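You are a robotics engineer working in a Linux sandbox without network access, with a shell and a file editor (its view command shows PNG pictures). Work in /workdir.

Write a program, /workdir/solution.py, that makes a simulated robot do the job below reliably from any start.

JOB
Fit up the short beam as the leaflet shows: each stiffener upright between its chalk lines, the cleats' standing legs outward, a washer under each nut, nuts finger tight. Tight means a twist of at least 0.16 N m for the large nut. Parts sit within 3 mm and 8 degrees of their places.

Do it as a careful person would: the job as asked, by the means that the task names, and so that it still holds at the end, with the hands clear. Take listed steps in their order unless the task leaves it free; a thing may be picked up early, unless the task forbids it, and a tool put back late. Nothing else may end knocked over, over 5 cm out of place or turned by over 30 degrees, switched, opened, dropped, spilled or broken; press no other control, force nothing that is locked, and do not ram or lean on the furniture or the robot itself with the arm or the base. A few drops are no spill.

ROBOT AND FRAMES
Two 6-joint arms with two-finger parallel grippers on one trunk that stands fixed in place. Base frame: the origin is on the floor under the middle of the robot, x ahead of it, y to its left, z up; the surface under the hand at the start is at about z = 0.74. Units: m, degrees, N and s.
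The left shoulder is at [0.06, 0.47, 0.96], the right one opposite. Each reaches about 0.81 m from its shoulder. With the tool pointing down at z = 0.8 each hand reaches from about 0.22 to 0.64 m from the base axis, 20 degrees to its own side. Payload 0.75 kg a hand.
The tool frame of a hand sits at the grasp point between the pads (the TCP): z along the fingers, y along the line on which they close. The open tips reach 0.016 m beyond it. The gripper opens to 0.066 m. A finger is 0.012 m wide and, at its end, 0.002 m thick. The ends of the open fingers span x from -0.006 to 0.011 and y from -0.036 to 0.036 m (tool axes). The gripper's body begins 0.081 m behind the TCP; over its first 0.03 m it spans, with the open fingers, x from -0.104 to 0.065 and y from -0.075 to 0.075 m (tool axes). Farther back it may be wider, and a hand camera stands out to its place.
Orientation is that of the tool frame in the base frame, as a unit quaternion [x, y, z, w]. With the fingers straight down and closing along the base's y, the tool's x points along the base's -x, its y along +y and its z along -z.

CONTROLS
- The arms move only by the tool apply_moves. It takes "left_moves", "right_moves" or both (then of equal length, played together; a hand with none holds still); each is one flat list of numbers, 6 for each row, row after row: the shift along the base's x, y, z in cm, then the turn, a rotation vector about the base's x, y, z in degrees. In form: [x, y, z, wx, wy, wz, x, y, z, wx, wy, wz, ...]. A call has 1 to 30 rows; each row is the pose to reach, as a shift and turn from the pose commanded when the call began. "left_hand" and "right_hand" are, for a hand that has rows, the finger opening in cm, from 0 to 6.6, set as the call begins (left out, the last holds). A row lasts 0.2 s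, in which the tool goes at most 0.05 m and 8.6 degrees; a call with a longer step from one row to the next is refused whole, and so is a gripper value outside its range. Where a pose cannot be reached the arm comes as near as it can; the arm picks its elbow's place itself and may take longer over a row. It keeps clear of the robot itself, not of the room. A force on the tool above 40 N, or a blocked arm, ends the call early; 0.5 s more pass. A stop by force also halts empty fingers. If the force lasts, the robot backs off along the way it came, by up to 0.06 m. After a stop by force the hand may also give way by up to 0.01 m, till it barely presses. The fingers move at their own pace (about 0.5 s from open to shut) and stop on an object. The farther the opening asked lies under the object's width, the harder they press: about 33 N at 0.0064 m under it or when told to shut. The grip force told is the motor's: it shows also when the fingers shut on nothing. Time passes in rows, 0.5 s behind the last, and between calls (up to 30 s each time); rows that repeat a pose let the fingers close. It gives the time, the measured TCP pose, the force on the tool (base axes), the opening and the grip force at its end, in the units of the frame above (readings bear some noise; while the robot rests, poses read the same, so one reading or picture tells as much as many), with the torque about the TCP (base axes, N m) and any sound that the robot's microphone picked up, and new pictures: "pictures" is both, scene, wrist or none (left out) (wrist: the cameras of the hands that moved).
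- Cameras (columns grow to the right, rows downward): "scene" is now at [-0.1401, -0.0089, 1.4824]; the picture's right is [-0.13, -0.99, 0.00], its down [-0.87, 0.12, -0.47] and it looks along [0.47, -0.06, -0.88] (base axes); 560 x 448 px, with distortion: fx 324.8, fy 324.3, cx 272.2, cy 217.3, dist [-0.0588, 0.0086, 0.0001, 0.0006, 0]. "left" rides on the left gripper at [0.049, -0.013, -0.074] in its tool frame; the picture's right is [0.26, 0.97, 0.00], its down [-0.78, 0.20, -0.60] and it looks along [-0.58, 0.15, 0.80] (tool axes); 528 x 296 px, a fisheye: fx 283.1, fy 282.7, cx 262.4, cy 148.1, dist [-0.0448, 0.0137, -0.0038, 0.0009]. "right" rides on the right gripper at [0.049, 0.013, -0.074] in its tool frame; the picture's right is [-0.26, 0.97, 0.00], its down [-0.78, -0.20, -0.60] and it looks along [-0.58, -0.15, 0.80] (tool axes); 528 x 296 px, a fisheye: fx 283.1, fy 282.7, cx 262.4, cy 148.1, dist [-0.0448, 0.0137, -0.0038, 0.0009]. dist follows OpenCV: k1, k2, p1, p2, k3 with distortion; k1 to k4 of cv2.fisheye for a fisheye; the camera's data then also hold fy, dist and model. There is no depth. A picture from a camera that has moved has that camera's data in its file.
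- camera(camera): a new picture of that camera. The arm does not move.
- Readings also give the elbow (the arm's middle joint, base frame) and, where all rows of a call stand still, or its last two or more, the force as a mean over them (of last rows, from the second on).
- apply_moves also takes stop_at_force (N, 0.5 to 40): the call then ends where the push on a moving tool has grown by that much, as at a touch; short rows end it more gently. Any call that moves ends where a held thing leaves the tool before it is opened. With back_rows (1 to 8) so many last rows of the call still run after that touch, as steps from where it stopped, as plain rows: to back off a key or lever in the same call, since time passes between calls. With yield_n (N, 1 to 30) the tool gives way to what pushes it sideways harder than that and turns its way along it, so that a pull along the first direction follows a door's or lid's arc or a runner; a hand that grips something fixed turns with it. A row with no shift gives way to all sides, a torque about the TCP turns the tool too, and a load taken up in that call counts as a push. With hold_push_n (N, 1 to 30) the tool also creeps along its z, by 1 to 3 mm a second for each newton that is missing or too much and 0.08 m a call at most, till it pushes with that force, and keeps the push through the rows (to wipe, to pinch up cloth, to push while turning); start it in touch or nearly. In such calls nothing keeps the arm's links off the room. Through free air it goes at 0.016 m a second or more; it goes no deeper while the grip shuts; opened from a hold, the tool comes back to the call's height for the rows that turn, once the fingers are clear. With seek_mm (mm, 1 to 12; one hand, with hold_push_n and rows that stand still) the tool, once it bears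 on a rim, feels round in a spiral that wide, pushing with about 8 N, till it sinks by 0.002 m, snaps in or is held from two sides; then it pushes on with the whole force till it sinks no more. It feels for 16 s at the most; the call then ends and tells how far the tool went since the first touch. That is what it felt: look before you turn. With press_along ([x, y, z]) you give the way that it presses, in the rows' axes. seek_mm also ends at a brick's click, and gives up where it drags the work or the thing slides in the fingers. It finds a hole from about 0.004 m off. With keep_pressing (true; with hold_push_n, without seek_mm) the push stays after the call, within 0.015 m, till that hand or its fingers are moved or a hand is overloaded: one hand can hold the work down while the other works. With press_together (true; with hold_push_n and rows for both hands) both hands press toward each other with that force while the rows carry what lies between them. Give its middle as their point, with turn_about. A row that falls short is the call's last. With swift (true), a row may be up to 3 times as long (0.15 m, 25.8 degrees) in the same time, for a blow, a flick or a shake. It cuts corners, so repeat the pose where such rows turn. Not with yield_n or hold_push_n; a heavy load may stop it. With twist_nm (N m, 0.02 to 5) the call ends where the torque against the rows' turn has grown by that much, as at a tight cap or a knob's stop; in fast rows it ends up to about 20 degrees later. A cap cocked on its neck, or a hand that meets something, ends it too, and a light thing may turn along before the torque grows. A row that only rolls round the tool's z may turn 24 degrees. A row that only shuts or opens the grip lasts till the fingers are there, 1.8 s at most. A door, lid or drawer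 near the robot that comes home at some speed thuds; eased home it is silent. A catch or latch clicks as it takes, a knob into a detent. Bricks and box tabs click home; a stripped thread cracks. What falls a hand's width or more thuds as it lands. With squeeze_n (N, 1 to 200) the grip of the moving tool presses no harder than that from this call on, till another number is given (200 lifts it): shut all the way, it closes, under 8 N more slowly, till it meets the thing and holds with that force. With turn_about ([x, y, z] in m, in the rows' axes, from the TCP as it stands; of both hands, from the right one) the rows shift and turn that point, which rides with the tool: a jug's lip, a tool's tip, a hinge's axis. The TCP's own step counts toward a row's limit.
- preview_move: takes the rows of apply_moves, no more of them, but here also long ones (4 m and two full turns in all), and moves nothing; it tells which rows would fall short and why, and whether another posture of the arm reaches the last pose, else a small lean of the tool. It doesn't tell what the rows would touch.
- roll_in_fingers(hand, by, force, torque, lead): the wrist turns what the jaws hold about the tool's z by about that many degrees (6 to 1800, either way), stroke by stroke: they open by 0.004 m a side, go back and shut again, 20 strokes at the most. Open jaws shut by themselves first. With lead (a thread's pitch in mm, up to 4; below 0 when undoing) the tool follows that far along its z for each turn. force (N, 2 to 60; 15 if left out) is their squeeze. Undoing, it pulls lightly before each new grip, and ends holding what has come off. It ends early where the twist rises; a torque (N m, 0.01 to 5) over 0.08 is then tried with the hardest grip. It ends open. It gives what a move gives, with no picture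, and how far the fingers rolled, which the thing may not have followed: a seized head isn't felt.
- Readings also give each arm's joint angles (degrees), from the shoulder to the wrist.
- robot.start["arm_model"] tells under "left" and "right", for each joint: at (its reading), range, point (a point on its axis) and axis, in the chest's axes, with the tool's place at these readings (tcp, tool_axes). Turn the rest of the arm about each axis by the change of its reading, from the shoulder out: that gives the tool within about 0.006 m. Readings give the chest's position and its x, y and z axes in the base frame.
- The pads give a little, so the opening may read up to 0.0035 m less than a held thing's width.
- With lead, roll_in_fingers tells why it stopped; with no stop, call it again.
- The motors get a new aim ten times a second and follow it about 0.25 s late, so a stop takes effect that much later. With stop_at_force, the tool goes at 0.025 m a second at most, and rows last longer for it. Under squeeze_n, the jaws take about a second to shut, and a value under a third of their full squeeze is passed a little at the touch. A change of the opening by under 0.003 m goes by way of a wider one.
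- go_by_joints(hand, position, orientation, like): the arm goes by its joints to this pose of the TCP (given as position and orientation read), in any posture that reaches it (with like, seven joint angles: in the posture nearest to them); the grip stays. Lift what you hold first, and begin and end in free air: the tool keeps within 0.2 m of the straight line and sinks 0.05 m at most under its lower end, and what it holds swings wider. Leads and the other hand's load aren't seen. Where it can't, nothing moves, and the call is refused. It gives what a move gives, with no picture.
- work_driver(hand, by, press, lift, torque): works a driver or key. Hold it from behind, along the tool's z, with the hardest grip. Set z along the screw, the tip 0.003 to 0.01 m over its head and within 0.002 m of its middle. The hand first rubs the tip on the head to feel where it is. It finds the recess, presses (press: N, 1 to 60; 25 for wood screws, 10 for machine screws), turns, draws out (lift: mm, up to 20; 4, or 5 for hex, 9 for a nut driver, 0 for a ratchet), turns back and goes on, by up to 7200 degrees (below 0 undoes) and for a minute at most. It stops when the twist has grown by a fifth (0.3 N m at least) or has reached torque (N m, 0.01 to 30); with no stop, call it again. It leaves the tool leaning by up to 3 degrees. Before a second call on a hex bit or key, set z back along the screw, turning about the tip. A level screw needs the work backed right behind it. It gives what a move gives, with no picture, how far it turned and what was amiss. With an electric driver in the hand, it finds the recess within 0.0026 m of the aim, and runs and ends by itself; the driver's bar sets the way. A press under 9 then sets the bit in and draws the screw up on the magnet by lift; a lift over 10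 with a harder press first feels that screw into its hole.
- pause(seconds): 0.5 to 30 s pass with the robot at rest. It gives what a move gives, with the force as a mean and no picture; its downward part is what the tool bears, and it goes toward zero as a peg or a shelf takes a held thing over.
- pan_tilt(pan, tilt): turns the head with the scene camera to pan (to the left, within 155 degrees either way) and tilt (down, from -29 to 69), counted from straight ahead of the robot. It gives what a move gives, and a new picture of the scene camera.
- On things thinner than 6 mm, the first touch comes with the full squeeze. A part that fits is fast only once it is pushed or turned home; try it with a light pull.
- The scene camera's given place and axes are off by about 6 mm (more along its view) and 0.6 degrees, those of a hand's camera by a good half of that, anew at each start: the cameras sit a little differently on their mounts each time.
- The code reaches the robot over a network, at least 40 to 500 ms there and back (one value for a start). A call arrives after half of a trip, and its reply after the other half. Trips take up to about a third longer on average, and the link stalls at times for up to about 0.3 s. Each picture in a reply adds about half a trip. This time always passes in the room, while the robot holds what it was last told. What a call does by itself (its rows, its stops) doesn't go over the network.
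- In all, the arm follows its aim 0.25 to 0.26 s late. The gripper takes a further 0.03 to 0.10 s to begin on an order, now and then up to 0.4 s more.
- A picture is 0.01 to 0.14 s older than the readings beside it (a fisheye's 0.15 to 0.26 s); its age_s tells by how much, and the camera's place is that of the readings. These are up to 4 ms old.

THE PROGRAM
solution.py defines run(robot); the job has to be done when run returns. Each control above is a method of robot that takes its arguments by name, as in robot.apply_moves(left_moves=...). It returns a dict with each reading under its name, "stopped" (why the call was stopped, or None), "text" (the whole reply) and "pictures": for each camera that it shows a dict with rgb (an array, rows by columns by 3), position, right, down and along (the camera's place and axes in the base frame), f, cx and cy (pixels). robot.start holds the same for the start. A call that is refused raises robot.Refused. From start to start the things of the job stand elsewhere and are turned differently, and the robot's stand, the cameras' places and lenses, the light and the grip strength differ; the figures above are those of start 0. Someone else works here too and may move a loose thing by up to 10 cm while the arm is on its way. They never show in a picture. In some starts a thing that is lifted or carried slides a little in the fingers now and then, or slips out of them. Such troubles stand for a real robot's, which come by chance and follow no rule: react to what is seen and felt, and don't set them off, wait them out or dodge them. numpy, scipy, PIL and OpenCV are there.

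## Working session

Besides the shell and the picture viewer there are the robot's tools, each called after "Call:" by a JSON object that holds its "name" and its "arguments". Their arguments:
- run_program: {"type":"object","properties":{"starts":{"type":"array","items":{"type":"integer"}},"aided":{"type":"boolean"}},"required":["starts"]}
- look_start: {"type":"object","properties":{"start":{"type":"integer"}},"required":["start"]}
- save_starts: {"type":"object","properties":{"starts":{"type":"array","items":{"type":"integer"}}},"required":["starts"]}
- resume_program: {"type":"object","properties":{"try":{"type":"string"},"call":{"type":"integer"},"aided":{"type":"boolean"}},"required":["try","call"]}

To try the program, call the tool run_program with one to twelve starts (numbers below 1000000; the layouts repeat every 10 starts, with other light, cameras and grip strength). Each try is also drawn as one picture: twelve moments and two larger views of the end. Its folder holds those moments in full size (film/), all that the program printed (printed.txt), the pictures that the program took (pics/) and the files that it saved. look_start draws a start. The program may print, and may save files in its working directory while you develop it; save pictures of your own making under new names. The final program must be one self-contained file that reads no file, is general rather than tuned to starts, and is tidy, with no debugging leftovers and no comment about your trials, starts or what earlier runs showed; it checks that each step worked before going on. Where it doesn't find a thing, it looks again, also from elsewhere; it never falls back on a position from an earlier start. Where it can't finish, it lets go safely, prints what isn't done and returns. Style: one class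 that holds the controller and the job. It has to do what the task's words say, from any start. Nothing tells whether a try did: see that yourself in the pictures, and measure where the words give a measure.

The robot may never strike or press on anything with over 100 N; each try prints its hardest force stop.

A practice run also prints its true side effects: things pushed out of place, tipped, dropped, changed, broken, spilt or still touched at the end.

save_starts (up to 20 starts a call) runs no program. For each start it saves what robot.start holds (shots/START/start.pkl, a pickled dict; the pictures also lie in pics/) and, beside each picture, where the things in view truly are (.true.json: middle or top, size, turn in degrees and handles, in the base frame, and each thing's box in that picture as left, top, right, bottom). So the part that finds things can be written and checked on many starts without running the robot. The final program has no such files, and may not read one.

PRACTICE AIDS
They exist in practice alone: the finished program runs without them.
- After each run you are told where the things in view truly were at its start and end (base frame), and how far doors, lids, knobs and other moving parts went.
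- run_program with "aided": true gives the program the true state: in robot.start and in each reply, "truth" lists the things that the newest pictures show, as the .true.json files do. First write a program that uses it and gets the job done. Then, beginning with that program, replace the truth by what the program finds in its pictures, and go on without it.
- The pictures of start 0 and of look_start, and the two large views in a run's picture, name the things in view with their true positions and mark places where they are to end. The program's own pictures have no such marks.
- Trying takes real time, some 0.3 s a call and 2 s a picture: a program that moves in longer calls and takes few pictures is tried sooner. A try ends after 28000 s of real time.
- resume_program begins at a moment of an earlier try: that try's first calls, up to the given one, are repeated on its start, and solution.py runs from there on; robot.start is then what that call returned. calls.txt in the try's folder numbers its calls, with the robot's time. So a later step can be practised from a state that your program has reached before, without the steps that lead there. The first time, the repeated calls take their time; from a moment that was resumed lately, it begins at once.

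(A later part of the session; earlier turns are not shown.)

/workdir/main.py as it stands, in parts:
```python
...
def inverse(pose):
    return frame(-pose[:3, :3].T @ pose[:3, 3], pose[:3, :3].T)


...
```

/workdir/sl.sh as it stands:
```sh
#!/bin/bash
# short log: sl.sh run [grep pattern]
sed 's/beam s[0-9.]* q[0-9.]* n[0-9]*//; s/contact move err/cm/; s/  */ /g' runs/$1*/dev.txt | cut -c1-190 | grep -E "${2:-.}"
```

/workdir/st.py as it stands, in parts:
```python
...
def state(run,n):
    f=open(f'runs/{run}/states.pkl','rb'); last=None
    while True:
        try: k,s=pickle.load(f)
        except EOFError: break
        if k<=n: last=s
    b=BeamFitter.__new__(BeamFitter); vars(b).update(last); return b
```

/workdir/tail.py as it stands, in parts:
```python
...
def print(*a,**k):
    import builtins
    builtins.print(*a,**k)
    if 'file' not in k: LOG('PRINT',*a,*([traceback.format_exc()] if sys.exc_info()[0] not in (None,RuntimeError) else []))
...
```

```bash
cd /workdir; cat src/h_nuts.py src/i_job.py; cat tail.py
```

```text
    # ------------------------------------------------------------ nuts

    def best_strokes(self, nut):
        """The grip that turns a seated nut furthest in a stroke. Where room is short it holds the nut higher, opens
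        less and rolls at the ends, for the jaws turn a nut back that has not come half way to its next flat."""
        point, solids, options = self.seat_of(nut)[:3, 3], self.solids(nut), []
        for opening, higher in ((0.036, 0), (0.032, 0), (0.033, 0.0015), (0.032, 0.003)):
            for grip in sorted(grips_for("nut"), key=lambda grip: grip.cost):
                if options and grip.cost / 4 + 0.25 > cheapest(options).cost:
                    break
                grip.pose = shifted(grip.pose, higher * UP)
                if not (turns := self.sweep(grip, point, opening, solids, 0.008, 0.002 - 0.001 * (opening < 0.035))):
                    continue
                way = SimpleNamespace(grip=grip, opening=opening, turns=turns, low=turns[0], high=turns[1])
                for _ in range(16):
                    free = [way.high - way.low < FAIR_STROKE and self.room(grip.hand, opening, tool, solids) > 0.0003
                            for tool in (on_nut(way, point, way.low - DEG), on_nut(way, point, way.high + DEG))]
                    way.low, way.high = way.low - free[0] * DEG, way.high + free[1] * DEG
                span = way.high - way.low + 0.01
                way.rolled = max(turns[0] - way.low, way.high - turns[1])
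                way.step = (20 if span > 2 and grip.cost < 0.1 else 7.5) * DEG
                way.cost = (1 / min(span, 4.2) + 20 * max(SHORT_STROKE - span, 0) + 4 * max(FAIR_STROKE - span, 0)
                            + 3 * way.rolled + grip.cost / 4 + 150 * higher)
                options.append(way)
            if options and cheapest(options).cost < 1.2:
                break
        return cheapest(options)

    def sight_nut(self, hand, nut):
        """Measures the nut's height and turn on its stud. Returns whether it is there."""
        pic, seat = self.look(hand), self.seat_of(nut)
        for doubt in (0.0012, 0.005):
            fits = [search(pic, SHAPES["nut"], level((*seat[:2, 3], nut.pose[2, 3]), yaw_of(nut.pose) + turn * DEG),
                           spread_of((0.0004, 0.0004, doubt), (0.7, 0.7, 5)), self.solids(nut), tries=2)
                    for turn in (0, 15, -15, 30)]
            fit = max(filter(None, fits), key=lambda fit: fit.value, default=None)
            if fit and fit.share > 0.6:
                nut.pose = level(fit.pose[:3, 3], yaw_of(fit.pose))
                return True
        return False

    def find_nut(self, hand, nut):
        """Like sight_nut, but with a second look from further back; a nut that has gone is a fault."""
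        if not self.sight_nut(hand, nut):
            here = self.tool(hand)
            self.move(hand, self.view_of(hand, here, 0.03), 0.012, look=True)
            if not self.sight_nut(hand, nut):
                self.lose(nut, nut.pose[:3, 3])
                raise RuntimeError("a nut is not on its stud")
            self.move(hand, here, 0.008)

    def twist_felt(self, hand):
        """The torque with which a nut holds against the hand, from the wrist's last joint."""
        along = read_pose(self.reply, hand)[:3, 2]
        return (np.dot(self.reply[hand + "_moment"], -along) - WRIST_FRICTION) / -along[2]

    def stroke(self, nut, way, start, end, step, press=0.0):
        """Turns the gripped nut clockwise, following its thread. Returns whether it met a hard stop."""
        hand, top = way.grip.hand, nut.pose[:3, 3] - press * UP
        poses = [on_nut(way, top - PITCH * (start - turn) / (2 * np.pi) * UP, turn)
                 for turn in np.linspace(start, end, int(np.ceil((start - end) / step)) + 1)[1:]]
        before, limit = yaw_of(self.tool(hand) @ inverse(way.grip.pose)), {} if way.rolled else {"twist_nm": TIGHT + 0.1}
        stop = self.follow(hand, poses, free=False, swift=step > 8 * DEG, **limit)
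        turned = (before - yaw_of(self.tool(hand) @ inverse(way.grip.pose)) + 0.3) % (2 * np.pi) - 0.3
        nut.pose = screwed(nut.pose, turned)
        return bool(stop and "torque" in stop), start - turned if stop else end

    def tighten(self, nut, way, start, lag):
        """Turns the gripped nut in small steps till it holds hard; a rolled grip feels no twist and takes one step."""
        if way.rolled or lag > 20 * DEG:
            end = max(start - np.clip(36 * DEG - lag, 6 * DEG, 15 * DEG), way.low)
            return self.stroke(nut, way, start, end, 7.5 * DEG)
        hard, turn, felt = False, start, 0.0
        while turn > way.low + DEG and not hard:
            end = max(turn - np.clip((TIGHT + 0.05 - felt) / 0.033, 3, 8) * DEG, way.low)
            stopped, turn = self.stroke(nut, way, turn, end, 4 * DEG)
            felt = self.twist_felt(way.grip.hand)
            hard = stopped or felt > TIGHT
        return hard, turn

    def start_nut(self, hand, index, grip):
        """Turns the nut that was just set on a stud as far as the hand can, pressing, and lets it go."""
        arm, facts = self.arms[hand], KINDS["nut"]
        nut, now = arm.part, yaw_of(self.tool(hand) @ inverse(grip.pose))
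        nut.seat = index
        nut.pose = level(self.seat_of(nut)[:3, 3] + (facts.entry - facts.probe) * UP, now)
        low, high = self.sweep(grip, nut.pose[:3, 3], facts.release, self.solids(nut), 0.006) or (now, now)
        low, arm.part = now - (now - low + 0.2) % (2 * np.pi) + 0.2, None
        if low < now - DEG:
            way = SimpleNamespace(grip=grip, turns=(low, now), rolled=0)
            self.stroke(nut, way, now, max(low, now - 5.5), 7.5 * DEG, PRESS)
        self.relax(hand, facts.release)

    def turn_back(self, nut, way, now, snug, look=False):
        """Opens and turns to the next stroke's start: on the nut's flats if they leave room, else as far as it goes.
        Gives that turn, and how far the nut lags behind it."""
        flats = way.high + 2 * DEG - (way.high + 2 * DEG - yaw_of(nut.pose)) % (60 * DEG)
        start = flats if flats > way.low + (3 if snug else 50) * DEG else way.high
        if look or abs(start - now) > 4 * DEG or self.arms[way.grip.hand].opening < 0.01:
            turns = np.linspace(now, start, int(abs(start - now) / way.step) + 2)
            self.follow(way.grip.hand, [on_nut(way, nut.pose[:3, 3], turn) for turn in turns], way.opening, wait=2,
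                        look=look, swift=way.step > 8 * DEG)
        return start, (flats - start) % (60 * DEG)

    def run_down(self, nut):
        """Runs a nut down its stud, stroke by stroke, till it holds against the hand without giving way."""
        facts, way = KINDS["nut"], self.best_strokes(nut)
        if not way:
            raise RuntimeError("no hand can turn a nut")
        hand, now, seen = way.grip.hand, way.turns[1], None
        self.use(hand)
        self.travel(hand, shifted(on_nut(way, nut.pose[:3, 3], now), 0.015 * UP), opening=way.opening)
        lowest, unseen, idle, firm, snug, hard, effort = np.inf, np.inf, 0.0, 0, False, False, 0.0
        while idle < 4 * np.pi:
            if unseen > 2 or snug or hard:
                now, _ = self.turn_back(nut, way, now, snug, look=True)
                self.find_nut(hand, nut)
                height = nut.pose[2, 3] - self.seat_of(nut)[2, 3]
                if snug and -2 * DEG < wrap(seen - yaw_of(nut.pose), 60 * DEG) < 4 * DEG and height < 0.0015:
                    firm += 2 * hard or 10 * DEG < effort < 50 * DEG
                else:
                    firm = 0
                if firm > 1:
                    nut.tight = True
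                    return self.move(hand, self.view_of(hand, self.tool(hand), 0.025), 0.012)
                if height < lowest - 0.0004:
                    lowest, idle = height, 0.0
                seen, unseen = yaw_of(nut.pose), 0.0
            height = nut.pose[2, 3] - self.seat_of(nut)[2, 3]
            snug = not unseen and height < 0.0008 + 0.0003 * (snug or hard) + 0.00005 * idle
            start, lag = self.turn_back(nut, way, now, snug)
            self.settle(hand, on_nut(way, nut.pose[:3, 3], start), 0.0012, 2)
            self.send(hand, [self.arms[hand].aim], 0.0)
            if not self.gripping(hand, "nut"):
                raise RuntimeError("the fingers missed a nut")
            nut.pose, press = screwed(nut.pose, wrap(lag, 60 * DEG)), PRESS * (height > facts.entry - facts.probe - 0.002)
            if snug:
                hard, now = self.tighten(nut, way, start, lag)
            else:
                end = max(way.low, start - max(height - 0.0003, 0.0001) / PITCH * 2 * np.pi)
                hard, now = self.stroke(nut, way, start, end, 7.5 * DEG if press else way.step, press)
            if hard or press or snug:
                self.relax(hand, way.opening)
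            if not self.arms[hand].aim_known:
                self.jump(hand, on_nut(way, nut.pose[:3, 3], now))
            effort, low = lag + start - now, nut.pose[2, 3] - self.seat_of(nut)[2, 3] < 0.001
            unseen, idle = np.inf if low else unseen + effort, idle + max(start - now, 0.3)
        raise RuntimeError("a nut does not run down tight")

    # ------------------------------------------------------------ the job

    def open_seats(self, kind):
        taken = [part.seat for part in self.all_of(kind)]
        return [index for index in range(len(KINDS[kind].seats)) if index not in taken]

    def undone(self, kind):
        """How many seats of a kind still lack their part, or their nut's last turn."""
        return len(KINDS[kind].seats) - sum(part.seat is not None and (kind != "nut" or part.tight)
                                            for part in self.all_of(kind))

    def next_leg(self, kind):
        """Pairs loose parts with open seats by nearness, and gives the first pair that has a plan."""
        parts, indices = self.loose(kind), self.open_seats(kind)
        seats = [self.beam @ KINDS[kind].seats[index] for index in indices]
        distances = np.array([[apart(part.pose, seat) ** 2 for seat in seats] for part in parts])
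        pairs = sorted(zip(*linear_sum_assignment(distances)), key=lambda pair: (not parts[pair[0]].seen_close, pair[1]))
        pairs += [pair for pair in product(range(len(parts)), range(len(seats))) if pair not in pairs]
        for i, j in pairs:
            if leg := self.plan(parts[i], seats[j]):
                return parts[i], indices[j], leg
        return None

    def advance(self, kind):
        """Takes one part one leg further."""
        if kind == "nut" and (started := [nut for nut in self.all_of(kind) if nut.seat is not None and not nut.tight]):
            return self.run_down(started[0])
        if not self.loose(kind) or self.missing(kind) and not self.searched:
            self.scout(kind)
            if not self.missing(kind):
                return None
        if not self.loose(kind):
            raise RuntimeError(f"a {kind} was not found")
        if fallen := [part for part in self.loose(kind) if part.kind != kind]:
            return self.stand_up(fallen[0])
        if not (choice := self.next_leg(kind)):
            for part in self.loose(kind):
                self.confirm(part, kind)
            raise RuntimeError(f"no way was found to move a {kind}")
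        part, index, leg = choice
        grip, seat = leg.take.grip, KINDS[kind].seats[index]
        put = inverse(self.beam) @ leg.put
        if not self.reach_for(part, leg.take):
            return None
        self.grasp(part, grip)
        if leg.manner == "drag":
            return self.drag(grip.hand, self.beam @ put)
        if leg.manner == "relay":
            return self.set_down(grip.hand, self.beam @ put, grip)
        self.insert(grip.hand, seat, self.beam @ put, grip)
        if kind == "nut":
            return self.start_nut(grip.hand, index, grip)
        if not self.is_seated(self.let_go(grip.hand, KINDS[kind].release), part, seat):
            raise RuntimeError(f"the {kind} is not on its seat")
        part.seat = index
        if kind == "washer":
            part.pose = self.beam @ seat

    def recover(self):
        """Leaves the hands empty and open after a fault."""
        for hand, arm in self.arms.items():
            if arm.part and not self.gripping(hand, arm.part.kind):
                self.lose(arm.part, (self.tool(hand) @ arm.hold)[:3, 3])
                arm.part = None
            if arm.part:
                self.put_aside(hand)
            elif arm.opening < 0.01:
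                self.relax(hand, min(self.reply[hand + "_grip_width"] + 0.012, 0.066))

    def inspect(self):
        """Looks once more at the stiffeners, which nothing holds in their places."""
        for part in self.all_of("stiffener"):
            pic = self.peer_at(self.seat_of(part)[:3, 3] + 0.02 * UP, 0.11)
            if pic and not self.is_seated(pic, part, KINDS["stiffener"].seats[part.seat], 0.003):
                part.seat = None
                raise RuntimeError("a stiffener has left its place")
        self.inspected = True

    def prepare(self):
        for hand in SIDE:
            self.jump(hand, PARKED[hand])
        self.find_workplace()
        self.survey()
        for hand in SIDE:
            if not self.learn_arm(hand):
                raise RuntimeError(f"the {hand} camera did not find the beam")
            self.park(hand)

    def fit_up(self):
        """Works through the leaflet's steps; gives up after several faults or many moves without headway."""
        fewest, patience = np.inf, 0
        while not self.inspected:
            if (left := sum(map(self.undone, STEPS))) < fewest:
                fewest, patience = left, 24
            if (patience := patience - 1) < 0:
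                return
            try:
                self.recover()
                kind = next(filter(self.undone, STEPS), None)
                self.advance(kind) if kind else self.inspect()
            except self.faults as fault:
                print("Trouble:", fault)
                patience -= 3

    def withdraw(self):
        self.recover()
        for hand in SIDE:
            self.park(hand)

    def do_job(self):
        for steps in ((self.prepare, self.fit_up), (self.withdraw,)):
            try:
                for step in steps:
                    step()
            except self.faults as fault:
                print("Stopped:", fault)
        left = [f"{count} x {kind}" for kind in STEPS if (count := self.undone(kind))]
        print("Not done: " + ", ".join(left) if left else "The beam is fitted up.")


def run(robot):
    BeamFitter(robot).do_job()


# ======== development tail
import pickle, time, traceback, os, sys
np.set_printoptions(precision=1,suppress=True,linewidth=250)
NAMES={'stiffener plate':'stiffener','end cleat':'cleat','thick washer':'washer','large nut':'nut'}
class Rec:
    def __init__(s,robot):
        s._r=robot; s.start=robot.start; s.Refused=robot.Refused; s._f=open('log.pkl','wb'); s.n=0; s.truth=[]; s._put('start',{},robot.start)
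    def _put(s,name,kw,r):
        r=dict(r); s.truth=r.get('truth') or s.truth; s.time=r.get('time_s',getattr(s,'time',0))
        r['pictures']={k:{**{a:b for a,b in p.items() if a!='rgb'},'png':cv2.imencode('.png',p['rgb'][:,:,::-1])[1].tobytes()} for k,p in r.get('pictures',{}).items()}
        pickle.dump((name,kw,r),s._f); s._f.flush()
    def __getattr__(s,name):
        def f(**kw):
            r=getattr(s._r,name)(**kw); s.n+=1; s._put(name,kw,r)
            snd=[l for l in r['text'].split('\n') if 'sound' in l or 'heard' in l]
            if r.get('stopped') or snd: LOG(f"   !{s.n}",(r.get('stopped') or '')[:110],*snd)
            return r
        return f
_lf=[]
def LOG(*a):
    if not _lf: _lf.append(open('dev.txt','w'))
    print(*a,file=_lf[0],flush=True)
def show(pic,items,name=None,s=1.5):
    im=cv2.resize(np.clip(pic.rgb[:,:,::-1]*(0.75+0.25*pic.free[...,None]),0,255).astype(np.uint8),None,fx=s,fy=s,interpolation=cv2.INTER_CUBIC).copy()
    for k,(thing,pose,*b) in enumerate(items):
        e=seen_edges(pic,thing,pose,b[0] if b else ())
        if len(e):
            for p in pixels_of(pic,carry(pose,e[:,:3])): cv2.circle(im,tuple(np.rint(((p+0.5)*s-0.5)*16).astype(int).tolist()),12,[(0,255,0),(255,0,255),(0,255,255),(255,255,0)][k%4],-1,cv2.LINE_AA,4)
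    if name: cv2.imwrite(name,im)
    return im
class Dev(BeamFitter):
    def __init__(s,robot): super().__init__(Rec(robot)); os.makedirs('ov',exist_ok=True); s.lastfit=None
    def tag(s): return f"{s.robot.n}/{s.robot.time:.0f}s"
    def rel(s,pose): p=inverse(s.beam)@pose; return f"{p[:3,3]*1000} y{yaw_of(p)/DEG:.0f}"
    def true(s,kind,pose):
        t=[t for t in s.robot.truth if NAMES.get(t['name'])==kind.split()[-1]]
        if not t: return ''
        t=min(t,key=lambda t:np.linalg.norm(t['centre'][:2]-pose[:2,3])); return f"true {t['centre'][:2]} z{t['foot_top_z'][0]} y{t['yaw']:.0f} t{t['tilt']}"
    def state(s):
        with open('states.pkl','ab') as f: pickle.dump((s.robot.n,{k:v for k,v in vars(s).items() if k not in('robot','reply','lastfit','faults','bf','prepare')}),f)
    def keep(s,pic,what,items,**more):
        show(pic,items,f"ov/{s.robot.n:04d}_{what}.jpg")
        with open('looks.pkl','ab') as f: pickle.dump(dict(n=s.robot.n,what=what,pose=pic.pose,free=np.packbits(pic.free),beam=s.beam,things=s.things,**more),f)
    def convincing(s,pic,kind,fit): s.lastfit=fit; return super().convincing(pic,kind,fit)
    def fs(s,f): return f"s{f.share:.2f} q{f.quality:.2f} n{f.size:.0f}" if f else 'nofit'
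    def sight_beam(s,hand,pic): s.bf=super().sight_beam(hand,pic); return s.bf
    def learn_arm(s,h): r=super().learn_arm(h); LOG(s.tag(),'arm',h,r,s.beam[:3,3]*1000,s.arms[h].offsets/DEG,s.arms[h].mount[:3,3]*1000); return r
    def survey(s): super().survey(); LOG(s.tag(),'survey',' '.join(f"{t.kind[:2]}{np.rint(t.pose[:2,3]*1000).astype(int)}" for t in s.things if t.seat is None))
    def notice(s,pic,kind):
        n=len(s.things); super().notice(pic,kind); s.keep(pic,'notice_'+kind,[(SHAPES[t.kind],t.pose) for t in s.all_of(kind)])
        if pic.fisheye: LOG(s.tag(),'notice',kind,[(t.kind,s.rel(t.pose)) for t in s.things[n:]])
    def advance(s,kind): s.state(); return super().advance(kind)
    def next_leg(s,kind):
        t=time.process_time(); r=super().next_leg(kind)
        if r: p,i,l=r; LOG(s.tag(),'PLAN',kind,s.rel(p.pose),'->',i,l.manner,l.take.grip.hand,f"c{l.cost:.1f} t{to_polar(l.take.grip.hand,l.take.tool)[4]/DEG:.0f} h{heading_of(l.take.tool)/DEG:.0f}>{heading_of(l.put)/DEG:.0f} {time.process_time()-t:.0f}s")
        return r
    def look(s,h):
        a=s.arms[h]; b=a.hold; pic=super().look(h)
        if a.part:
            d=untwist(a.hold@inverse(b)); tool=s.tool(h)
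            LOG(s.tag(),' held',(a.hold[:3,3]-b[:3,3])*1000,d[3:]/DEG,'same' if a.hold is b else '','beam',s.fs(s.bf),'at',s.rel(tool@a.hold),f"lean{lean_of(tool@a.hold)/DEG:.1f}",s.true(a.part.kind,tool))
            s.keep(pic,'held',[(SHAPES[a.part.kind],tool@a.hold),(SHAPES['beam'],s.beam,s.solids(fixed=False)+placed(SHAPES[a.part.kind],tool@a.hold))],hold=b,hand=h,kind=a.part.kind,tool=tool)
        return pic
    def sight_part(s,pic,part,*a):
        b=part.pose; s.lastfit=None; r=super().sight_part(pic,part,*a)
        LOG(s.tag(),' see',r,s.fs(s.lastfit),s.rel(part.pose),'moved',(part.pose-b)[:3,3]*1000,'beam',s.fs(s.bf),s.true(part.kind,part.pose))
        s.keep(pic,'see',[(SHAPES[part.kind],s.lastfit.pose if s.lastfit else part.pose,s.solids(part))],guess=b,kind=part.kind); return r
    def grasp(s,part,grip):
        h=grip.hand
        try: super().grasp(part,grip)
        finally: LOG(s.tag(),' grasp w',s.reply[h+'_grip_width'],s.reply[h+'_finger_force'],'off',s.arms[h].part and untwist(s.arms[h].hold@grip.pose)[[0,2,4]]*(1000,1000,57))
    def move(s,h,goal,*a,**k):
        r=super().move(h,goal,*a,**k)
        if k.get('free')==False: LOG(s.tag(),'  contact move err',gap(goal,s.tool(h))[:3]*1000,'F',s.reply[h+'_force'],s.arms[h].part and s.rel(s.tool(h)@s.arms[h].hold))
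        return r
    def is_seated(s,pic,part,seat,*a):
        r=super().is_seated(pic,part,seat,*a); LOG(s.tag(),' seated',r,s.rel(part.pose),f"lean{lean_of(part.pose)/DEG:.1f}",'beam',s.fs(s.bf),s.true(part.kind,part.pose))
        s.keep(pic,'seated',[(SHAPES[part.kind],part.pose,s.solids(part)),(SHAPES['beam'],s.beam,s.solids(fixed=False))],kind=part.kind); return r
    def upgrade(s):
        vars(s).setdefault('dropped',None)
    def best_strokes(s,nut):
        t=time.process_time(); w=super().best_strokes(nut); LOG(s.tag(),' strokes',w and f"{w.grip.hand} t{to_polar(w.grip.hand,w.grip.pose)[4]/DEG:.0f} {(np.array([w.low,*w.turns,w.high])+heading_of(w.grip.pose))/DEG} op{w.opening} {time.process_time()-t:.0f}s"); return w
    def sight_nut(s,h,nut):
        b=nut.pose; r=super().sight_nut(h,nut); LOG(s.tag(),f"  nut {r} z{(nut.pose-s.seat_of(nut))[2,3]*1000:.1f} d{(nut.pose-b)[:3,3]*1000} {wrap(yaw_of(nut.pose)-yaw_of(b),60*DEG)/DEG:.0f}",s.true('nut',nut.pose).split(']')[-1],'|',' '.join(getattr(s,'sk',[]))); s.sk=[]
        s.keep(s.hand_picture(h),'nut',[(SHAPES['nut'],nut.pose,s.solids(nut))],guess=b); return r
    def stroke(s,nut,way,start,end,step,press=0.0):
        h=way.grip.hand; y=s.true('nut',nut.pose).split()[-2:-1]; r=super().stroke(nut,way,start,end,step,press); y2=s.true('nut',nut.pose).split()[-2:-1]
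        d=f"{(float(y[0][1:])-float(y2[0][1:])+20)%360-20:.0f}" if y and y2 else ''
        s.sk=getattr(s,'sk',[])+[f"{(start-end)/DEG:.0f}>{d}:{s.twist_felt(h)*100:.0f}"+'!'*r[0]+f"w{s.reply[h+'_grip_width']*1000:.0f}"]; return r
    def tighten(s,*a): s.sk=getattr(s,'sk',[])+['T']; return super().tighten(*a)
def print(*a,**k):
    import builtins
    builtins.print(*a,**k)
    if 'file' not in k: LOG('PRINT',*a,*([traceback.format_exc()] if sys.exc_info()[0] not in (None,RuntimeError) else []))
def run(robot):
    s=Dev(robot)
    try: s.do_job()
    except Exception: LOG(traceback.format_exc()); raise
    finally: LOG(s.tag(),'END',{k:s.undone(k) for k in STEPS})
```

```bash
cd /workdir; cat t20.py; echo ----; cat x1.py; echo ----; cat t22.py st.py lk.py resume.py; nproc; free -g
```

```text
from lk import *
import sys
def contrast(pic, pose):
    corners = pixels_of(pic, carry(pose, SHAPES["nut"].solids[0].corners))
    middle, light = corners.mean(0), pic.rgb.mean(2)
    masks = [cv2.fillConvexPoly(np.zeros_like(pic.free), cv2.convexHull(np.rint(middle + k * (corners - middle)).astype(np.int32)), 1) * pic.free > 0 for k in (0.9, 1.2, 1.7)]
    inner, outer = light[masks[0]], light[masks[2] & ~masks[1]]
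    if min(len(inner), len(outer)) < 5: return 9,9
    return np.median(inner) / np.percentile(outer, 70), np.percentile(inner,30) / np.percentile(outer, 70)
rng=np.random.default_rng(0); rows=[]
for run in sys.argv[1:]:
    Ls=looks('runs/'+run,0,('see','nut','seated'))
    k=0
    for d in Ls:
        T=[np.array([*t['centre'][:2],t['foot_top_z'][0]]) for t in d.reply.get('truth',[]) if t['name']=='large nut']
        tests=[]
        if d.what=='see' and d.kind=='nut': tests+=[('b',d.guess)]+[('b',shifted(d.guess,(*rng.normal(size=2)*0.05,0))) for _ in range(2)]
        if d.what=='nut' and (k:=k+1)%8==1: tests+=[('s',d.guess)]
        if d.what=='seated' and d.kind=='washer' or d.what=='nut' and k%16==1: tests+=[('s',shifted(d.beam@s,z*UP)) for s in KINDS['nut'].seats for z in (0,0.01) if in_view(d.pic,pixels_of(d.pic,(d.beam@s)[:3,3]))[0]]
        for w,g in tests:
            bl=[b for t in d.things if t.kind!='nut' for b in placed(SHAPES[t.kind],t.pose)]+placed(SHAPES['beam'],d.beam)
            found=hunt(d.pic,edge_field(d.pic),SHAPES['nut'],g,yaws_of('nut'),0.012 if w=='b' else 0.002)
            fits=[polish(d.pic,SHAPES['nut'],p,bl,0.001 if w=='b' else 0.003) for _,p in [(0,g)]+found[:3]]
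            f=max(filter(None,fits),key=lambda f:f.value,default=None)
            if not f or f.size<8: continue
            e=min([np.linalg.norm(t[:2]-f.pose[:2,3]) for t in T],default=1)
            rows.append((run,d.n,w,e,f.share,f.quality,f.size,*contrast(d.pic,f.pose)))
pickle.dump(rows,open('v/rows_%s.pkl'%sys.argv[1],'wb'))
----

def run(robot):
    s=Dev(robot); LOG(os.getcwd(),sys.argv,[k for k in os.environ if 'START' in k.upper()],list(robot.start.keys())[-6:])
    import re
    m=re.search(r'start(\d+)',os.getcwd()); k=int(m.group(1))//10%10 if m else int(abs(robot.start['left_position'][0])*1e4)%8
    s.prepare()
    s.things=[t for t in s.things if t.kind!='nut' or np.linalg.norm(t.pose[:2,3]-(0.503,-0.078))>0.03]
    nut=s.add('nut',s.beam@level((-0.091,-0.028,-BEARER),-16*DEG))
    h='right'
    def tr():
        t=[t for t in s.robot.truth if t['name']=='large nut']; t=min(t,key=lambda t:np.linalg.norm(t['centre'][:2]-nut.pose[:2,3]))
        return f"{t['centre']} y{t['yaw']} t{t['tilt']} w{s.reply[h+'_grip_width']} F{s.reply[h+'_force']} tool{s.tool(h)[:3,3]*1000}"
    LOG('strategy',k)
    for attempt in range(3):
        for _ in range(4):
            takes=[w for w in s.ways_to_take(nut,grips_for('nut',True,True),0,0) if w.grip.hand==h]
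            if not takes: LOG('no takes'); return
            take=takes[0]
            if s.reach_for(nut,take): break
        LOG('take',take.grip.tilt,heading_of(take.tool)/DEG)
        if k==7:
            tool=s.tool(h); s.move(h,shifted(tool,0.02*UP)); 
            hook=pointing(nut.pose[:3,3]+0.004*UP,-6*DEG,25*DEG)@frame((-0.005,0,-TIP))
            s.move(h,shifted(hook,0.015*UP),opening=0.0,wait=3); s.settle(h,shifted(hook,0.013*UP)); s.move(h,hook,0.003,free=False); LOG('hooked',tr())
        else:
            s.grasp(nut,take.grip); LOG('grasped',tr())
        for i in range(10):
            start=s.tool(h); sg=(-1)**i
            pull={0:(-10,0,0),1:(-18,0,0),2:(-12,0,0),3:(-12,8*sg,0),4:(-12,0,8),5:(-12,0,-6),6:(-26,0,0),7:(-18,0,-3)}[k%8]
            if i==0: first=start
            goal=shifted(frame((*start[:2,3],first[2,3]),first[:3,:3]),np.array(pull)/1000)
            if k==2: goal=frame(goal[:3,3],rot_z(sg*15*DEG)@goal[:3,:3])
            stop=s.move(h,goal,0.006,free=False); LOG(i,'pulled',tr())
            if not stop and k not in (2,3): s.reply=s.robot.pause(seconds=5); LOG(i,'waited',tr())
            if k!=7 and not s.gripping(h,'nut') or s.tool(h)[0,3]<first[0,3]-0.014: break
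        s.arms[h].part=None; s.relax(h,0.04); s.move(h,s.view_of(h,s.tool(h),0.04),0.012,look=True); nut.seen_close=False; s.sight_part(s.look(h),nut,0.03); LOG('end',tr())
        if nut.pose[0,3]<0.497: LOG('FREE'); return
----
from st import *
s=state('020_start48',112)
for t in s.things: print(t.kind,(inverse(s.beam)@t.pose)[:3,3]*1000,lean_of(t.pose)/DEG,t.seat)
p=s.loose('cleat')[0]; seat=s.beam@KINDS['cleat'].seats[1]
solids=s.solids(p)
for g in grips_for('cleat',True):
    tool=p.pose@g.pose; st=s.strain(g.hand,tool,0.048,0.6)
    if st<1.5 : print(g.hand,g.tilt,f"{st:.2f}",f"{s.room(g.hand,g.opening,tool,solids)*1000:.1f} {s.room(g.hand,g.opening,tool,placed(SHAPES['cleat'],p.pose))*1000:.1f}",s.motor_angles(g.hand,tool)/DEG,bool(s.way_to_seat('cleat',seat,g,solids)))
print(s.plan(p,seat))
import pickle,sys
from main import *
np.set_printoptions(precision=1,suppress=True,linewidth=220)
def state(run,n):
    f=open(f'runs/{run}/states.pkl','rb'); last=None
    while True:
        try: k,s=pickle.load(f)
        except EOFError: break
        if k<=n: last=s
    b=BeamFitter.__new__(BeamFitter); vars(b).update(last); return b
import pickle
from main import *
from rec import loadlog
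from dev import show,mont
np.set_printoptions(precision=1,suppress=True,linewidth=220)
def looks(run,off=0,what=None):
    L=loadlog(run+'/log.pkl'); f=open(run+'/looks.pkl','rb'); out=[]
    while True:
        try: d=SimpleNamespace(**pickle.load(f))
        except EOFError: return out
        if what and d.what not in what: continue
        r=L[d.n-off][2]
        if not r['pictures']: continue
        d.cam,raw=list(r['pictures'].items())[0]; d.pic=picture(raw); d.pic.pose=d.pose; d.reply=r
        d.pic.free=np.unpackbits(d.free)[:d.pic.free.size].reshape(d.pic.free.shape); out.append(d)
"""resume.py RUN [call]: lists the saved states, or builds solution.py to go on from one."""
import sys,pickle,base64,zlib,os
from main import *
out=[]; f=open(sys.argv[1]+'/states.pkl','rb')
while True:
    try: out.append(pickle.load(f))
    except EOFError: break
if len(sys.argv)<3: print([(n,sum(t.seat is not None for t in s['things'])) for n,s in out]); sys.exit()
n,s=[o for o in out if o[0]==int(sys.argv[2])][0]
open('extra.py','w').write(f'''
STATE={base64.b64encode(zlib.compress(pickle.dumps(s)))!r}
def run(robot):
    import base64,zlib
    s=Dev(robot); vars(s).update(pickle.loads(zlib.decompress(base64.b64decode(STATE)))); s.robot.n={n}
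    if hasattr(s,'upgrade'): s.upgrade()
    s.prepare=lambda: None
    try: s.do_job()
    except Exception: LOG(traceback.format_exc()); raise
    finally: LOG(s.tag(),'END',{{k:s.undone(k) for k in STEPS}})
''')
os.system('./mk.sh extra.py '+' '.join(sys.argv[3:]))
2
               total        used        free      shared  buff/cache   available
Mem:               3           0           3           0           0           3
Swap:              0           0           0
```

```bash
cd /workdir; ls runs | tail -30 | tr '\n' ' '; echo; ./sl.sh 019_start40 | grep -A14 "drag" | head -50; python3 - <<'E'
from st import *
import pickle,glob
for k in range(10):
    for r in sorted(glob.glob(f'runs/0[12]*_start4{k}'))[-1:]:
        s=state(r[5:],60)
        print(k,[ (t.kind[:2],np.rint((inverse(s.beam)@t.pose)[:2,3]*1000).astype(int).tolist()) for t in s.things if t.kind in('nut','cleat')])
E
```

```text
015_start30 016_start36 016_start37 017_start36 018_start36 019_start41 019_start44 020_start40 020_start42 020_start43 020_start45 020_start46 020_start47 020_start48 020_start49 021_start107 021_start117 021_start127 021_start137 021_start147 021_start157 021_start167 021_start177 022_start107 022_start117 022_start127 022_start137 022_start147 022_start157 022_start167 
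0 [('nu', [-210, -207]), ('nu', [-188, -71]), ('nu', [-73, -209]), ('cl', [-27, 270]), ('cl', [47, -249])]
1 [('nu', [-118, -200]), ('nu', [-132, -45]), ('nu', [-60, -308]), ('nu', [-56, -222]), ('cl', [-43, 302]), ('cl', [42, -290])]
2 [('nu', [-126, -45]), ('nu', [-205, -77]), ('nu', [-181, -185]), ('nu', [-109, -177]), ('cl', [6, 373]), ('cl', [42, -324])]
3 [('nu', [-139, -37]), ('nu', [-181, -189]), ('nu', [-177, -99]), ('nu', [-92, -208]), ('cl', [-36, -302]), ('cl', [6, 357])]
4 [('nu', [-186, -55]), ('nu', [-74, -298]), ('nu', [-106, -167]), ('nu', [-92, 21]), ('cl', [96, 306]), ('cl', [60, -296])]
5 [('nu', [-120, 30]), ('nu', [-99, -172]), ('cl', [-29, -273]), ('cl', [125, 302])]
6 [('nu', [-225, -102]), ('nu', [-161, -141]), ('nu', [-93, -232]), ('nu', [-215, -43]), ('cl', [7, -325]), ('cl', [77, 315])]
7 [('nu', [-218, -57]), ('nu', [-119, 47]), ('nu', [-57, -248]), ('nu', [-91, -28]), ('cl', [104, -344]), ('cl', [118, 354])]
8 [('nu', [-135, -119]), ('nu', [-128, -200]), ('nu', [-97, -277]), ('nu', [-94, -11]), ('cl', [11, -372]), ('cl', [24, 326])]
9 [('nu', [-122, -217]), ('nu', [-150, -36]), ('nu', [-227, -171]), ('nu', [-114, 32]), ('cl', [136, 313]), ('cl', [-35, -239])]sed: can't read runs/019_start40*/dev.txt: No such file or directory
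```

```bash
cd /workdir; for r in 020_start40 019_start44 020_start49; do echo $r; ./sl.sh $r | grep -A16 "drag" | grep -v held | cut -c1-150 | head -34; done
```

```text
020_start40
72/203s PLAN cleat [ 47.2 -248.9 -12. ] y23 -> 1 drag right c1.8 t0 h113>113 1s
75/217s see True s0.94 q0.84 n136 [ 46.7 -248.2 -12.6] y25 moved [-0.5 0.7 -0.6] true [0.492, -0.298] z0.74 y25 t0
76/220s see True s0.94 q0.74 n161 [ 46.3 -248. -12.6] y24 moved [-0.4 0.2 -0. ] true [0.492, -0.298] z0.74 y25 t0
80/227s grasp w 0.006 32.9 off [ 0.8 -0.1 -0. ]
81/229s cm [1.5 0.7 1. ] F [5.9, 3.1, -2.3] [ -2.5 -279.6 -12.8] y25
84/234s PLAN cleat [ -2.5 -279.6 -12.8] y25 -> 1 seat right c0.1 t0 h115>0 0s
85/237s see True s0.92 q0.86 n155 [ -3. -279.9 -12.7] y25 moved [-0.5 -0.3 0.1] true [0.442, -0.33] z0.74 y25 t0
86/240s see True s0.94 q0.77 n177 [ -3. -279.9 -12.8] y25 moved [ 0. -0. -0.] true [0.442, -0.33] z0.74 y25 t0
89/245s grasp w 0.0058 32.9 off [-0.2 -0.5 0.2]
93/257s cm [-0.2 1. -1.2] F [-0.1, 0.5, -3.7] [ -0.4 -161.4 57.2] y-90
94/258s cm [ 0.1 1.1 -0.1] F [0.6, 0.1, -3.6] [ -0.2 -161.3 47.4] y-90
95/260s cm [0.1 0.8 0.1] F [0.5, 1.0, -1.9] [ -0.1 -161.7 42.7] y-90
98/265s seated True [ 1.4 -162.8 42.4] y-90 lean0.0 true [0.446, -0.213] z0.795 y-90 t0
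98/265s PLAN washer [-174.9 133.4 4. ] y-90 -> 0 seat left c0.4 t-0 h-70>7 1s
100/276s see True s0.96 q0.76 n61 [-174.8 132.3 3.5] y-90 moved [ 0.1 -1.1 -0.5] true [0.27, 0.082] z0.756 y-90 t0
--
331/829s PLAN nut [ -72.7 -209.5 -12. ] y0 -> 2 drag right c2.2 t25 h90>90 1s
333/841s see True s0.90 q0.71 n57 [ -71.1 -209.8 -11.6] y1 moved [ 1.5 -0.3 0.4] true [0.374, -0.26] z0.739 y1 t2
334/844s see True s0.96 q0.69 n74 [ -71.1 -210. -11.3] y2 moved [ 0.1 -0.2 0.3] true [0.374, -0.26] z0.739 y1 t2
337/849s grasp w 0.0231 32.8 off [-0.4 -0.6 -0. ]
338/850s cm [15.9 -1.2 2.3] F [24.0, 7.7, -15.7] [ -72.5 -210.9 -9. ] y0
340/861s cm [17.3 -1.3 4.5] F [21.9, 3.5, -7.2] [ -74.4 -214.3 -6.7] y-0
342/871s cm [ 4.2 -0.6 3.2] F [4.6, 0.4, 2.0] [ -98.4 -209.7 -9. ] y2
345/876s PLAN nut [ -98.4 -209.7 -9. ] y2 -> 2 seat right c0.1 t0 h32>-174 0s
346/882s see True s0.89 q0.72 n53 [ -98.1 -208.3 -11.6] y-1 moved [ 0.3 1.5 -2.6] true [0.347, -0.258] z0.74 y-1 t0
347/884s see True s0.90 q0.76 n77 [ -98.7 -208.2 -11.5] y-2 moved [-0.6 0.1 0.1] true [0.347, -0.258] z0.74 y-1 t0
351/890s grasp w 0.0231 33.3 off [0.5 0. 0.1]
359/910s cm [-0.3 0.8 3.9] F [-2.1, -1.3, 9.8] [ 27.7 -149.1 65.3] y96
364/924s strokes right t0 [-129.1 -129.1 195.9 195.9] op0.036 0s
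368/939s nut True z10.1 d[-0.3 0.1 -0.1] 1 z0.816 y-159 t0 | 315>315:-2w23
377/963s nut True z8.4 d[-0. 0.1 -0. ] -0 z0.814 y-99 t0 | 301>301:0w23
019_start44
57/149s PLAN cleat [ 95.5 306.2 -12. ] y-41 -> 0 drag left c5.0 t15 h23>23 0s
59/160s see True s0.93 q0.77 n156 [ 92. 304.9 -13. ] y-43 moved [-3.5 -1.3 -1. ] beam nofit true [0.637, 0.306] z0.74 y-43 t0
60/162s see True s0.87 q0.61 n199 [ 92.7 305.1 -11.7] y-43 moved [0.7 0.1 1.2] beam nofit true [0.637, 0.306] z0.74 y-43 t0
64/168s grasp w 0.006 32.7 off [ 0.1 -0.5 -0.1]
65/171s cm [ 2.2 -1.9 0.9] F [7.0, -2.7, -3.9] [ -5.8 364.7 -12.1] y-43
68/176s PLAN cleat [ -5.8 364.7 -12.1] y-43 -> 0 relay left c5.0 t50 h47>-90 2s
69/182s see True s0.88 q0.74 n162 [ 5.6 372.3 -11.8] y-68 moved [11.5 7.6 0.3] beam nofit true [0.55, 0.373] z0.74 y-68 t0
69/182s PLAN cleat [ 5.6 372.3 -11.8] y-68 -> 0 relay left c3.0 t30 h22>-90 2s
70/188s see True s0.86 q0.70 n222 [ 5.1 372.3 -12. ] y-68 moved [-0.5 0. -0.2] beam nofit true [0.55, 0.373] z0.74 y-68 t0
73/193s grasp w 0.0058 33.0 off [ 0.7 -0.3 -0.2]
77/203s cm [0.9 0.7 2.3] F [0.3, 1.6, 2.1] [-34.1 401.7 -11.7] y180
80/208s see True s0.93 q0.80 n215 [-33.2 400. -12.1] y180 moved [ 0.9 -1.7 0. ] true [0.51, 0.4] z0.74 y180 t0
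80/208s PLAN cleat [-33.2 400. -12.1] y180 -> 0 seat left c0.2 t10 h90>-0 0s
82/217s see True s0.93 q0.77 n173 [-34. 399.4 -12.5] y180 moved [-0.7 -0.5 -0.4] beam nofit true [0.51, 0.4] z0.74 y180 t0
87/224s grasp w 0.0056 33.6 off [ 0.8 -0.1 0. ]
--
187/449s PLAN nut [-91.9 20.8 -12. ] y-10 -> 0 drag left c4.1 t15 h-0>-0 1s
189/463s see True s0.92 q0.64 n59 [-97.8 19.1 -12. ] y-13 moved [-6. -1.6 0. ] true [0.447, 0.019] z0.74 y-14 t0
190/465s see True s0.92 q0.57 n76 [-98.3 19. -12.1] y-14 moved [-0.5 -0.1 -0.1] true [0.447, 0.019] z0.74 y-14 t0
195/472s grasp w 0.0232 32.9 off [0.8 1.1 0.1]
196/473s cm [ 0.5 -0.3 -0.6] F [4.5, -6.1, -0.3] [-102.6 33.3 -12.7] y-94
197/474s cm [ 0.1 -1. 0.1] F [4.1, -5.2, -0.2] [-107.3 45.2 -13. ] y-94
200/478s PLAN nut [-107.3 45.2 -13. ] y-94 -> 0 seat left c0.3 t10 h-4>26 0s
201/482s see True s0.89 q0.65 n54 [-104.1 45.3 -12.5] y-87 moved [3.1 0.1 0.5] true [0.441, 0.045] z0.74 y-27 t0
201/482s PLAN nut [-104.1 45.3 -12.5] y-87 -> 0 seat left c0.3 t10 h3>26 0s
202/486s see True s0.87 q0.63 n75 [-104.3 45.3 -12.3] y-88 moved [-0.2 -0. 0.2] true [0.441, 0.045] z0.74 y-27 t0
206/492s grasp w 0.0229 33.3 off [0.2 0.1 0.2]
213/505s cm [-0. 1.4 3.8] F [-4.4, 3.2, 8.4] [ 27.9 151.4 65.2] y-64
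216/512s strokes left t10 [-18. -18. 42. 42.] op0.036 1s
218/521s nut True z11.6 d[0.1 0.3 0.4] 1 z0.817 y-134 t0 | 130>130:-2w23
231/546s nut True z10.8 d[-0.1 -0. -0.2] -27 z0.816 y106 t0 | 60>59:-5w26 60>60:-6w26
020_start49
75/183s PLAN cleat [135.7 313.5 -12. ] y99 -> 0 drag left c1.9 t-0 h9>9 0s
77/194s see True s0.86 q0.76 n141 [131.5 311. -12.2] y97 moved [-4.3 -2.5 -0.2] beam nofit true [0.627, 0.36] z0.74 y97 t0
78/196s see True s0.83 q0.63 n158 [130.8 311. -13.9] y97 moved [-0.6 0. -1.7] beam nofit true [0.627, 0.36] z0.74 y97 t0
83/203s grasp w 0.0057 33.0 off [-0.3 0.3 -0. ]
84/207s cm [ 2.2 -1. 1.3] F [7.4, -0.7, 0.0] [ 17.4 312.4 -13.6] y97
87/211s PLAN cleat [ 17.4 312.4 -13.6] y97 -> 0 seat left c0.1 t10 h7>0 0s
88/215s see True s0.84 q0.70 n149 [ 18. 314.2 -12.8] y97 moved [0.6 1.8 0.9] beam nofit true [0.512, 0.363] z0.74 y97 t0
89/217s see True s0.78 q0.55 n154 [ 17.6 314. -12.2] y97 moved [-0.4 -0.2 0.6] beam nofit true [0.512, 0.363] z0.74 y97 t0
92/221s grasp w 0.0055 33.3 off [1.7 0.3 0.2]
97/233s cm [-0.7 -0.8 -0.5] F [2.4, -1.9, -3.5] [ -0.5 161.7 57.9] y90
98/234s cm [ 0.1 -0.7 -1.9] F [0.6, -0.2, -3.0] [ 0. 161.9 45.5] y90
99/235s cm [ 1. -0.5 0.6] F [-2.1, 0.3, 11.6] [ 1.1 162. 43. ] y90
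102/240s seated True [ -0.1 163.4 43.7] y90 lean0.0 true [0.495, 0.213] z0.795 y90 t0
102/240s PLAN cleat [ -34.6 -238.8 -12. ] y4 -> 1 drag right c2.0 t0 h94>94 1s
104/250s see True s0.90 q0.82 n153 [ -36. -237.9 -12. ] y5 moved [-1.4 0.9 -0. ] true [0.459, -0.188] z0.74 y5 t0
105/252s see True s0.92 q0.80 n181 [ -35.6 -237.6 -12.4] y6 moved [ 0.4 0.3 -0.4] true [0.459, -0.188] z0.74 y5 t0
108/257s grasp w 0.0056 33.1 off [-1. -0.5 -0.2]
109/259s cm [0.6 1.5 1.3] F [4.7, 3.6, -1.3] [ -64. -289.2 -12.3] y5
112/263s PLAN cleat [ -64. -289.2 -12.3] y5 -> 1 seat right c0.3 t10 h96>0 0s
113/267s see True s0.93 q0.88 n175 [ -64.7 -289.6 -12.1] y5 moved [-0.7 -0.3 0.1] true [0.43, -0.239] z0.74 y5 t0
114/269s see True s0.95 q0.85 n202 [ -64.9 -289.4 -12.2] y5 moved [-0.2 0.2 -0. ] true [0.43, -0.239] z0.74 y5 t0
118/275s grasp w 0.0055 33.7 off [-1.1 0.3 -0.2]
125/290s cm [ 0.9 0.2 -0.2] F [0.4, 1.1, -4.5] [ 0.9 -162.2 58.3] y-90
126/292s cm [ 0. -0.4 -1.2] F [0.1, 0.5, -3.9] [ 0. -162.9 46.4] y-90
127/293s cm [-0.3 -0.9 1.1] F [-4.2, -3.2, -1.4] [ -0.4 -163.5 43.6] y-90
130/297s seated True [ 0.3 -162.8 42.7] y-90 lean0.0 true [0.495, -0.113] z0.795 y-90 t0
130/297s PLAN washer [-174.7 131.2 4. ] y-90 -> 0 seat left c0.4 t-10 h-50>-0 1s
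132/308s see True s0.93 q0.74 n65 [-175.3 132.4 4.7] y-90 moved [-0.6 1.2 0.7] true [0.32, 0.182] z0.756 y-90 t0
```

```bash
cd /workdir; cat pv.py; ./sl.sh 020_start48 | tail -42 | cut -c1-170 | head -30; ls runs/020_start48/ov | tail -30 | tr '\n' ' '
```

```text
import sys,cv2,numpy as np
from rec import loadlog
# pv.py run calls... -> v/a.png
L=loadlog('runs/'+sys.argv[1]+'/log.pkl'); ims=[]
for n in map(int,sys.argv[2:]):
    for k,p in L[n][2]['pictures'].items():
        im=p['rgb'][:,:,::-1].copy(); im=cv2.resize(im,None,fx=1.2,fy=1.2,interpolation=cv2.INTER_CUBIC); cv2.putText(im,f"{n} {k}",(5,20),0,0.6,(0,255,255),2); ims.append(im)
h=max(i.shape[0] for i in ims); w=max(i.shape[1] for i in ims)
ims=[cv2.copyMakeBorder(i,0,h-i.shape[0],0,w-i.shape[1],0) for i in ims]; ims+=[ims[0]*0]*(len(ims)%2)
cv2.imwrite('v/a.png',np.vstack([np.hstack(ims[i:i+2]) for i in range(0,len(ims),2)]))
73/212s see True s0.93 q0.77 n165 [-77.2 381.8 -12.6] y-179 moved [ 0.1 0.2 -0.1] beam nofit true [0.517, 0.382] z0.74 y-179 t0
76/217s grasp w 0.0057 32.7 off [ 0.5 -1.5 0. ]
77/224s held [ 0.4 -0. -0.5] [ 0. -0.2 0.1] at [ 0.7 162. 100.8] y90 lean0.5 true [0.595, 0.162] z0.852 y90 t0
78/226s held [ 0. 0. -0.] [-0.1 -0.1 0.1] beam nofit at [ 0.8 163.4 74.8] y90 lean0.3 true [0.595, 0.163] z0.826 y90 t0
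83/234s cm [-0.1 -0.6 1.8] F [1.7, 0.0, -3.0] [ -0.1 161.9 60.2] y90
84/235s cm [-0.1 -0.6 1.3] F [1.2, 0.1, -3.6] [ -0.2 161.9 48.7] y90
85/237s cm [ 0.3 -0.6 1.2] F [-0.5, -0.8, -1.1] [ 0.3 161.8 43.8] y90
88/242s seated True [ -1.3 162. 44. ] y90 lean0.0 true [0.594, 0.162] z0.795 y90 t0
88/242s PLAN cleat [ 10.8 -371.7 -12. ] y-100 -> 1 seat right c1.5 t33 h-10>0 0s
90/251s see True s0.91 q0.60 n139 [ 7.9 -367.5 -11.7] y-100 moved [-2.8 4.1 0.3] beam nofit true [0.602, -0.367] z0.74 y-100 t0
91/254s see True s0.86 q0.56 n167 [ 7.6 -366.8 -11.3] y-100 moved [-0.3 0.7 0.4] beam nofit true [0.602, -0.367] z0.74 y-100 t0
94/259s grasp w 0.0056 32.8 off [ 1. -0. 0.3]
95/264s held [0. 0. 0.] [0. 0. 0.] same at [ 1.9 -160.7 107.7] y-90 lean1.2 true [0.588, -0.177] z0.795 y-91 t31
 !96 stopped in row 1 (right hand): the held thing left the tool; the commanded pose is now the measured one
PRINT Trouble: the right arm's move ended early: stopped in row 1 (right hand): the held thing left the tool; the commanded pose is now the measured one
101/273s see False s0.62 q0.46 n185 [ -0. -162.5 43.5] y-90 moved [0. 0. 0.] true [0.588, -0.177] z0.795 y-91 t31
101/273s notice cleat [('cleat', '[ 53.5 -176.6 -9.9] y-91')]
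102/286s see True s0.74 q0.61 n78 [ 60.6 -158.3 -10.2] y-91 moved [ 7.1 18.3 -0.3] true [0.588, -0.177] z0.795 y-91 t31
103/289s see False s0.35 q0.30 n72 [ 60.6 -158.3 -10.2] y-91 moved [0. 0. 0.] true [0.588, -0.177] z0.795 y-91 t31
103/289s notice cleat [('cleat', '[ 385.3 -547.6 -3. ] y11')]
PRINT Trouble: no way was found to move a cleat
PRINT Trouble: no way was found to move a cleat
104/299s see False s0.61 q0.50 n165 [ -0. -162.5 43.5] y-90 moved [0. 0. 0.] true [0.588, -0.177] z0.795 y-91 t31
104/299s notice cleat [('cleat', '[ 66. -178. -9.3] y-91')]
105/312s see True s0.70 q0.58 n84 [ 76.9 -160.5 -9.9] y-91 moved [10.9 17.5 -0.5] true [0.588, -0.177] z0.795 y-91 t31
106/315s see False s0.32 q0.23 n60 [ 76.9 -160.5 -9.9] y-91 moved [0. 0. 0.] true [0.588, -0.177] z0.795 y-91 t31
106/315s notice cleat [('cleat', '[ 389.9 -551. -4.3] y-62')]
PRINT Trouble: no way was found to move a cleat
PRINT Trouble: no way was found to move a cleat
107/324s see False s0.59 q0.43 n160 [ -0. -162.5 43.5] y-90 moved [0. 0. 0.] true [0.588, -0.177] z0.795 y-91 t31
0062_see.jpg 0072_see.jpg 0073_see.jpg 0077_held.jpg 0078_held.jpg 0088_seated.jpg 0090_see.jpg 0091_see.jpg 0095_held.jpg 0101_notice_cleat.jpg 0101_see.jpg 0102_see.jpg 0103_notice_cleat.jpg 0103_see.jpg 0104_notice_cleat.jpg 0104_see.jpg 0105_see.jpg 0106_notice_cleat.jpg 0106_see.jpg 0107_notice_cleat.jpg 0107_see.jpg 0108_notice_cleat.jpg 0108_see.jpg 0110_notice_cleat.jpg 0110_notice_nut.jpg 0111_notice_cleat.jpg 0111_seated.jpg 0111_see.jpg 0112_see.jpg 0113_see.jpg 
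```

```bash
cd /workdir; python3 pv.py 020_start48 95 101 102 104; cat rec.py | head -20
```

```text
import pickle,cv2,time,numpy as np
class Rec:
    def __init__(s,robot):
        s._r=robot; s.start=robot.start; s.Refused=robot.Refused; s._f=open('log.pkl','wb'); s.n=0; s._put('start',{},robot.start)
    def _put(s,name,kw,r):
        r=dict(r); r['pictures']={k:{**{a:b for a,b in p.items() if a!='rgb'}} for k,p in r.get('pictures',{}).items()},
        r['pictures']=r['pictures'][0]
        for k,p in s._last.items() if name!='start' else s.start['pictures'].items():
            r['pictures'][k]['png']=cv2.imencode('.png',p['rgb'][:,:,::-1])[1].tobytes()
        pickle.dump((name,kw,r),s._f); s._f.flush()
    def note(s,**kw): pickle.dump(('note',kw,None),s._f); s._f.flush()
    def __getattr__(s,name):
        def f(**kw):
            r=getattr(s._r,name)(**kw); s.n+=1; s._last=r.get('pictures',{}); s._put(name,kw,r); return r
        return f
def loadlog(f,rgb=True):
    out=[]; fh=open(f,'rb')
    while True:
        try: n,kw,r=pickle.load(fh)
        except (EOFError,pickle.UnpicklingError): return out
```

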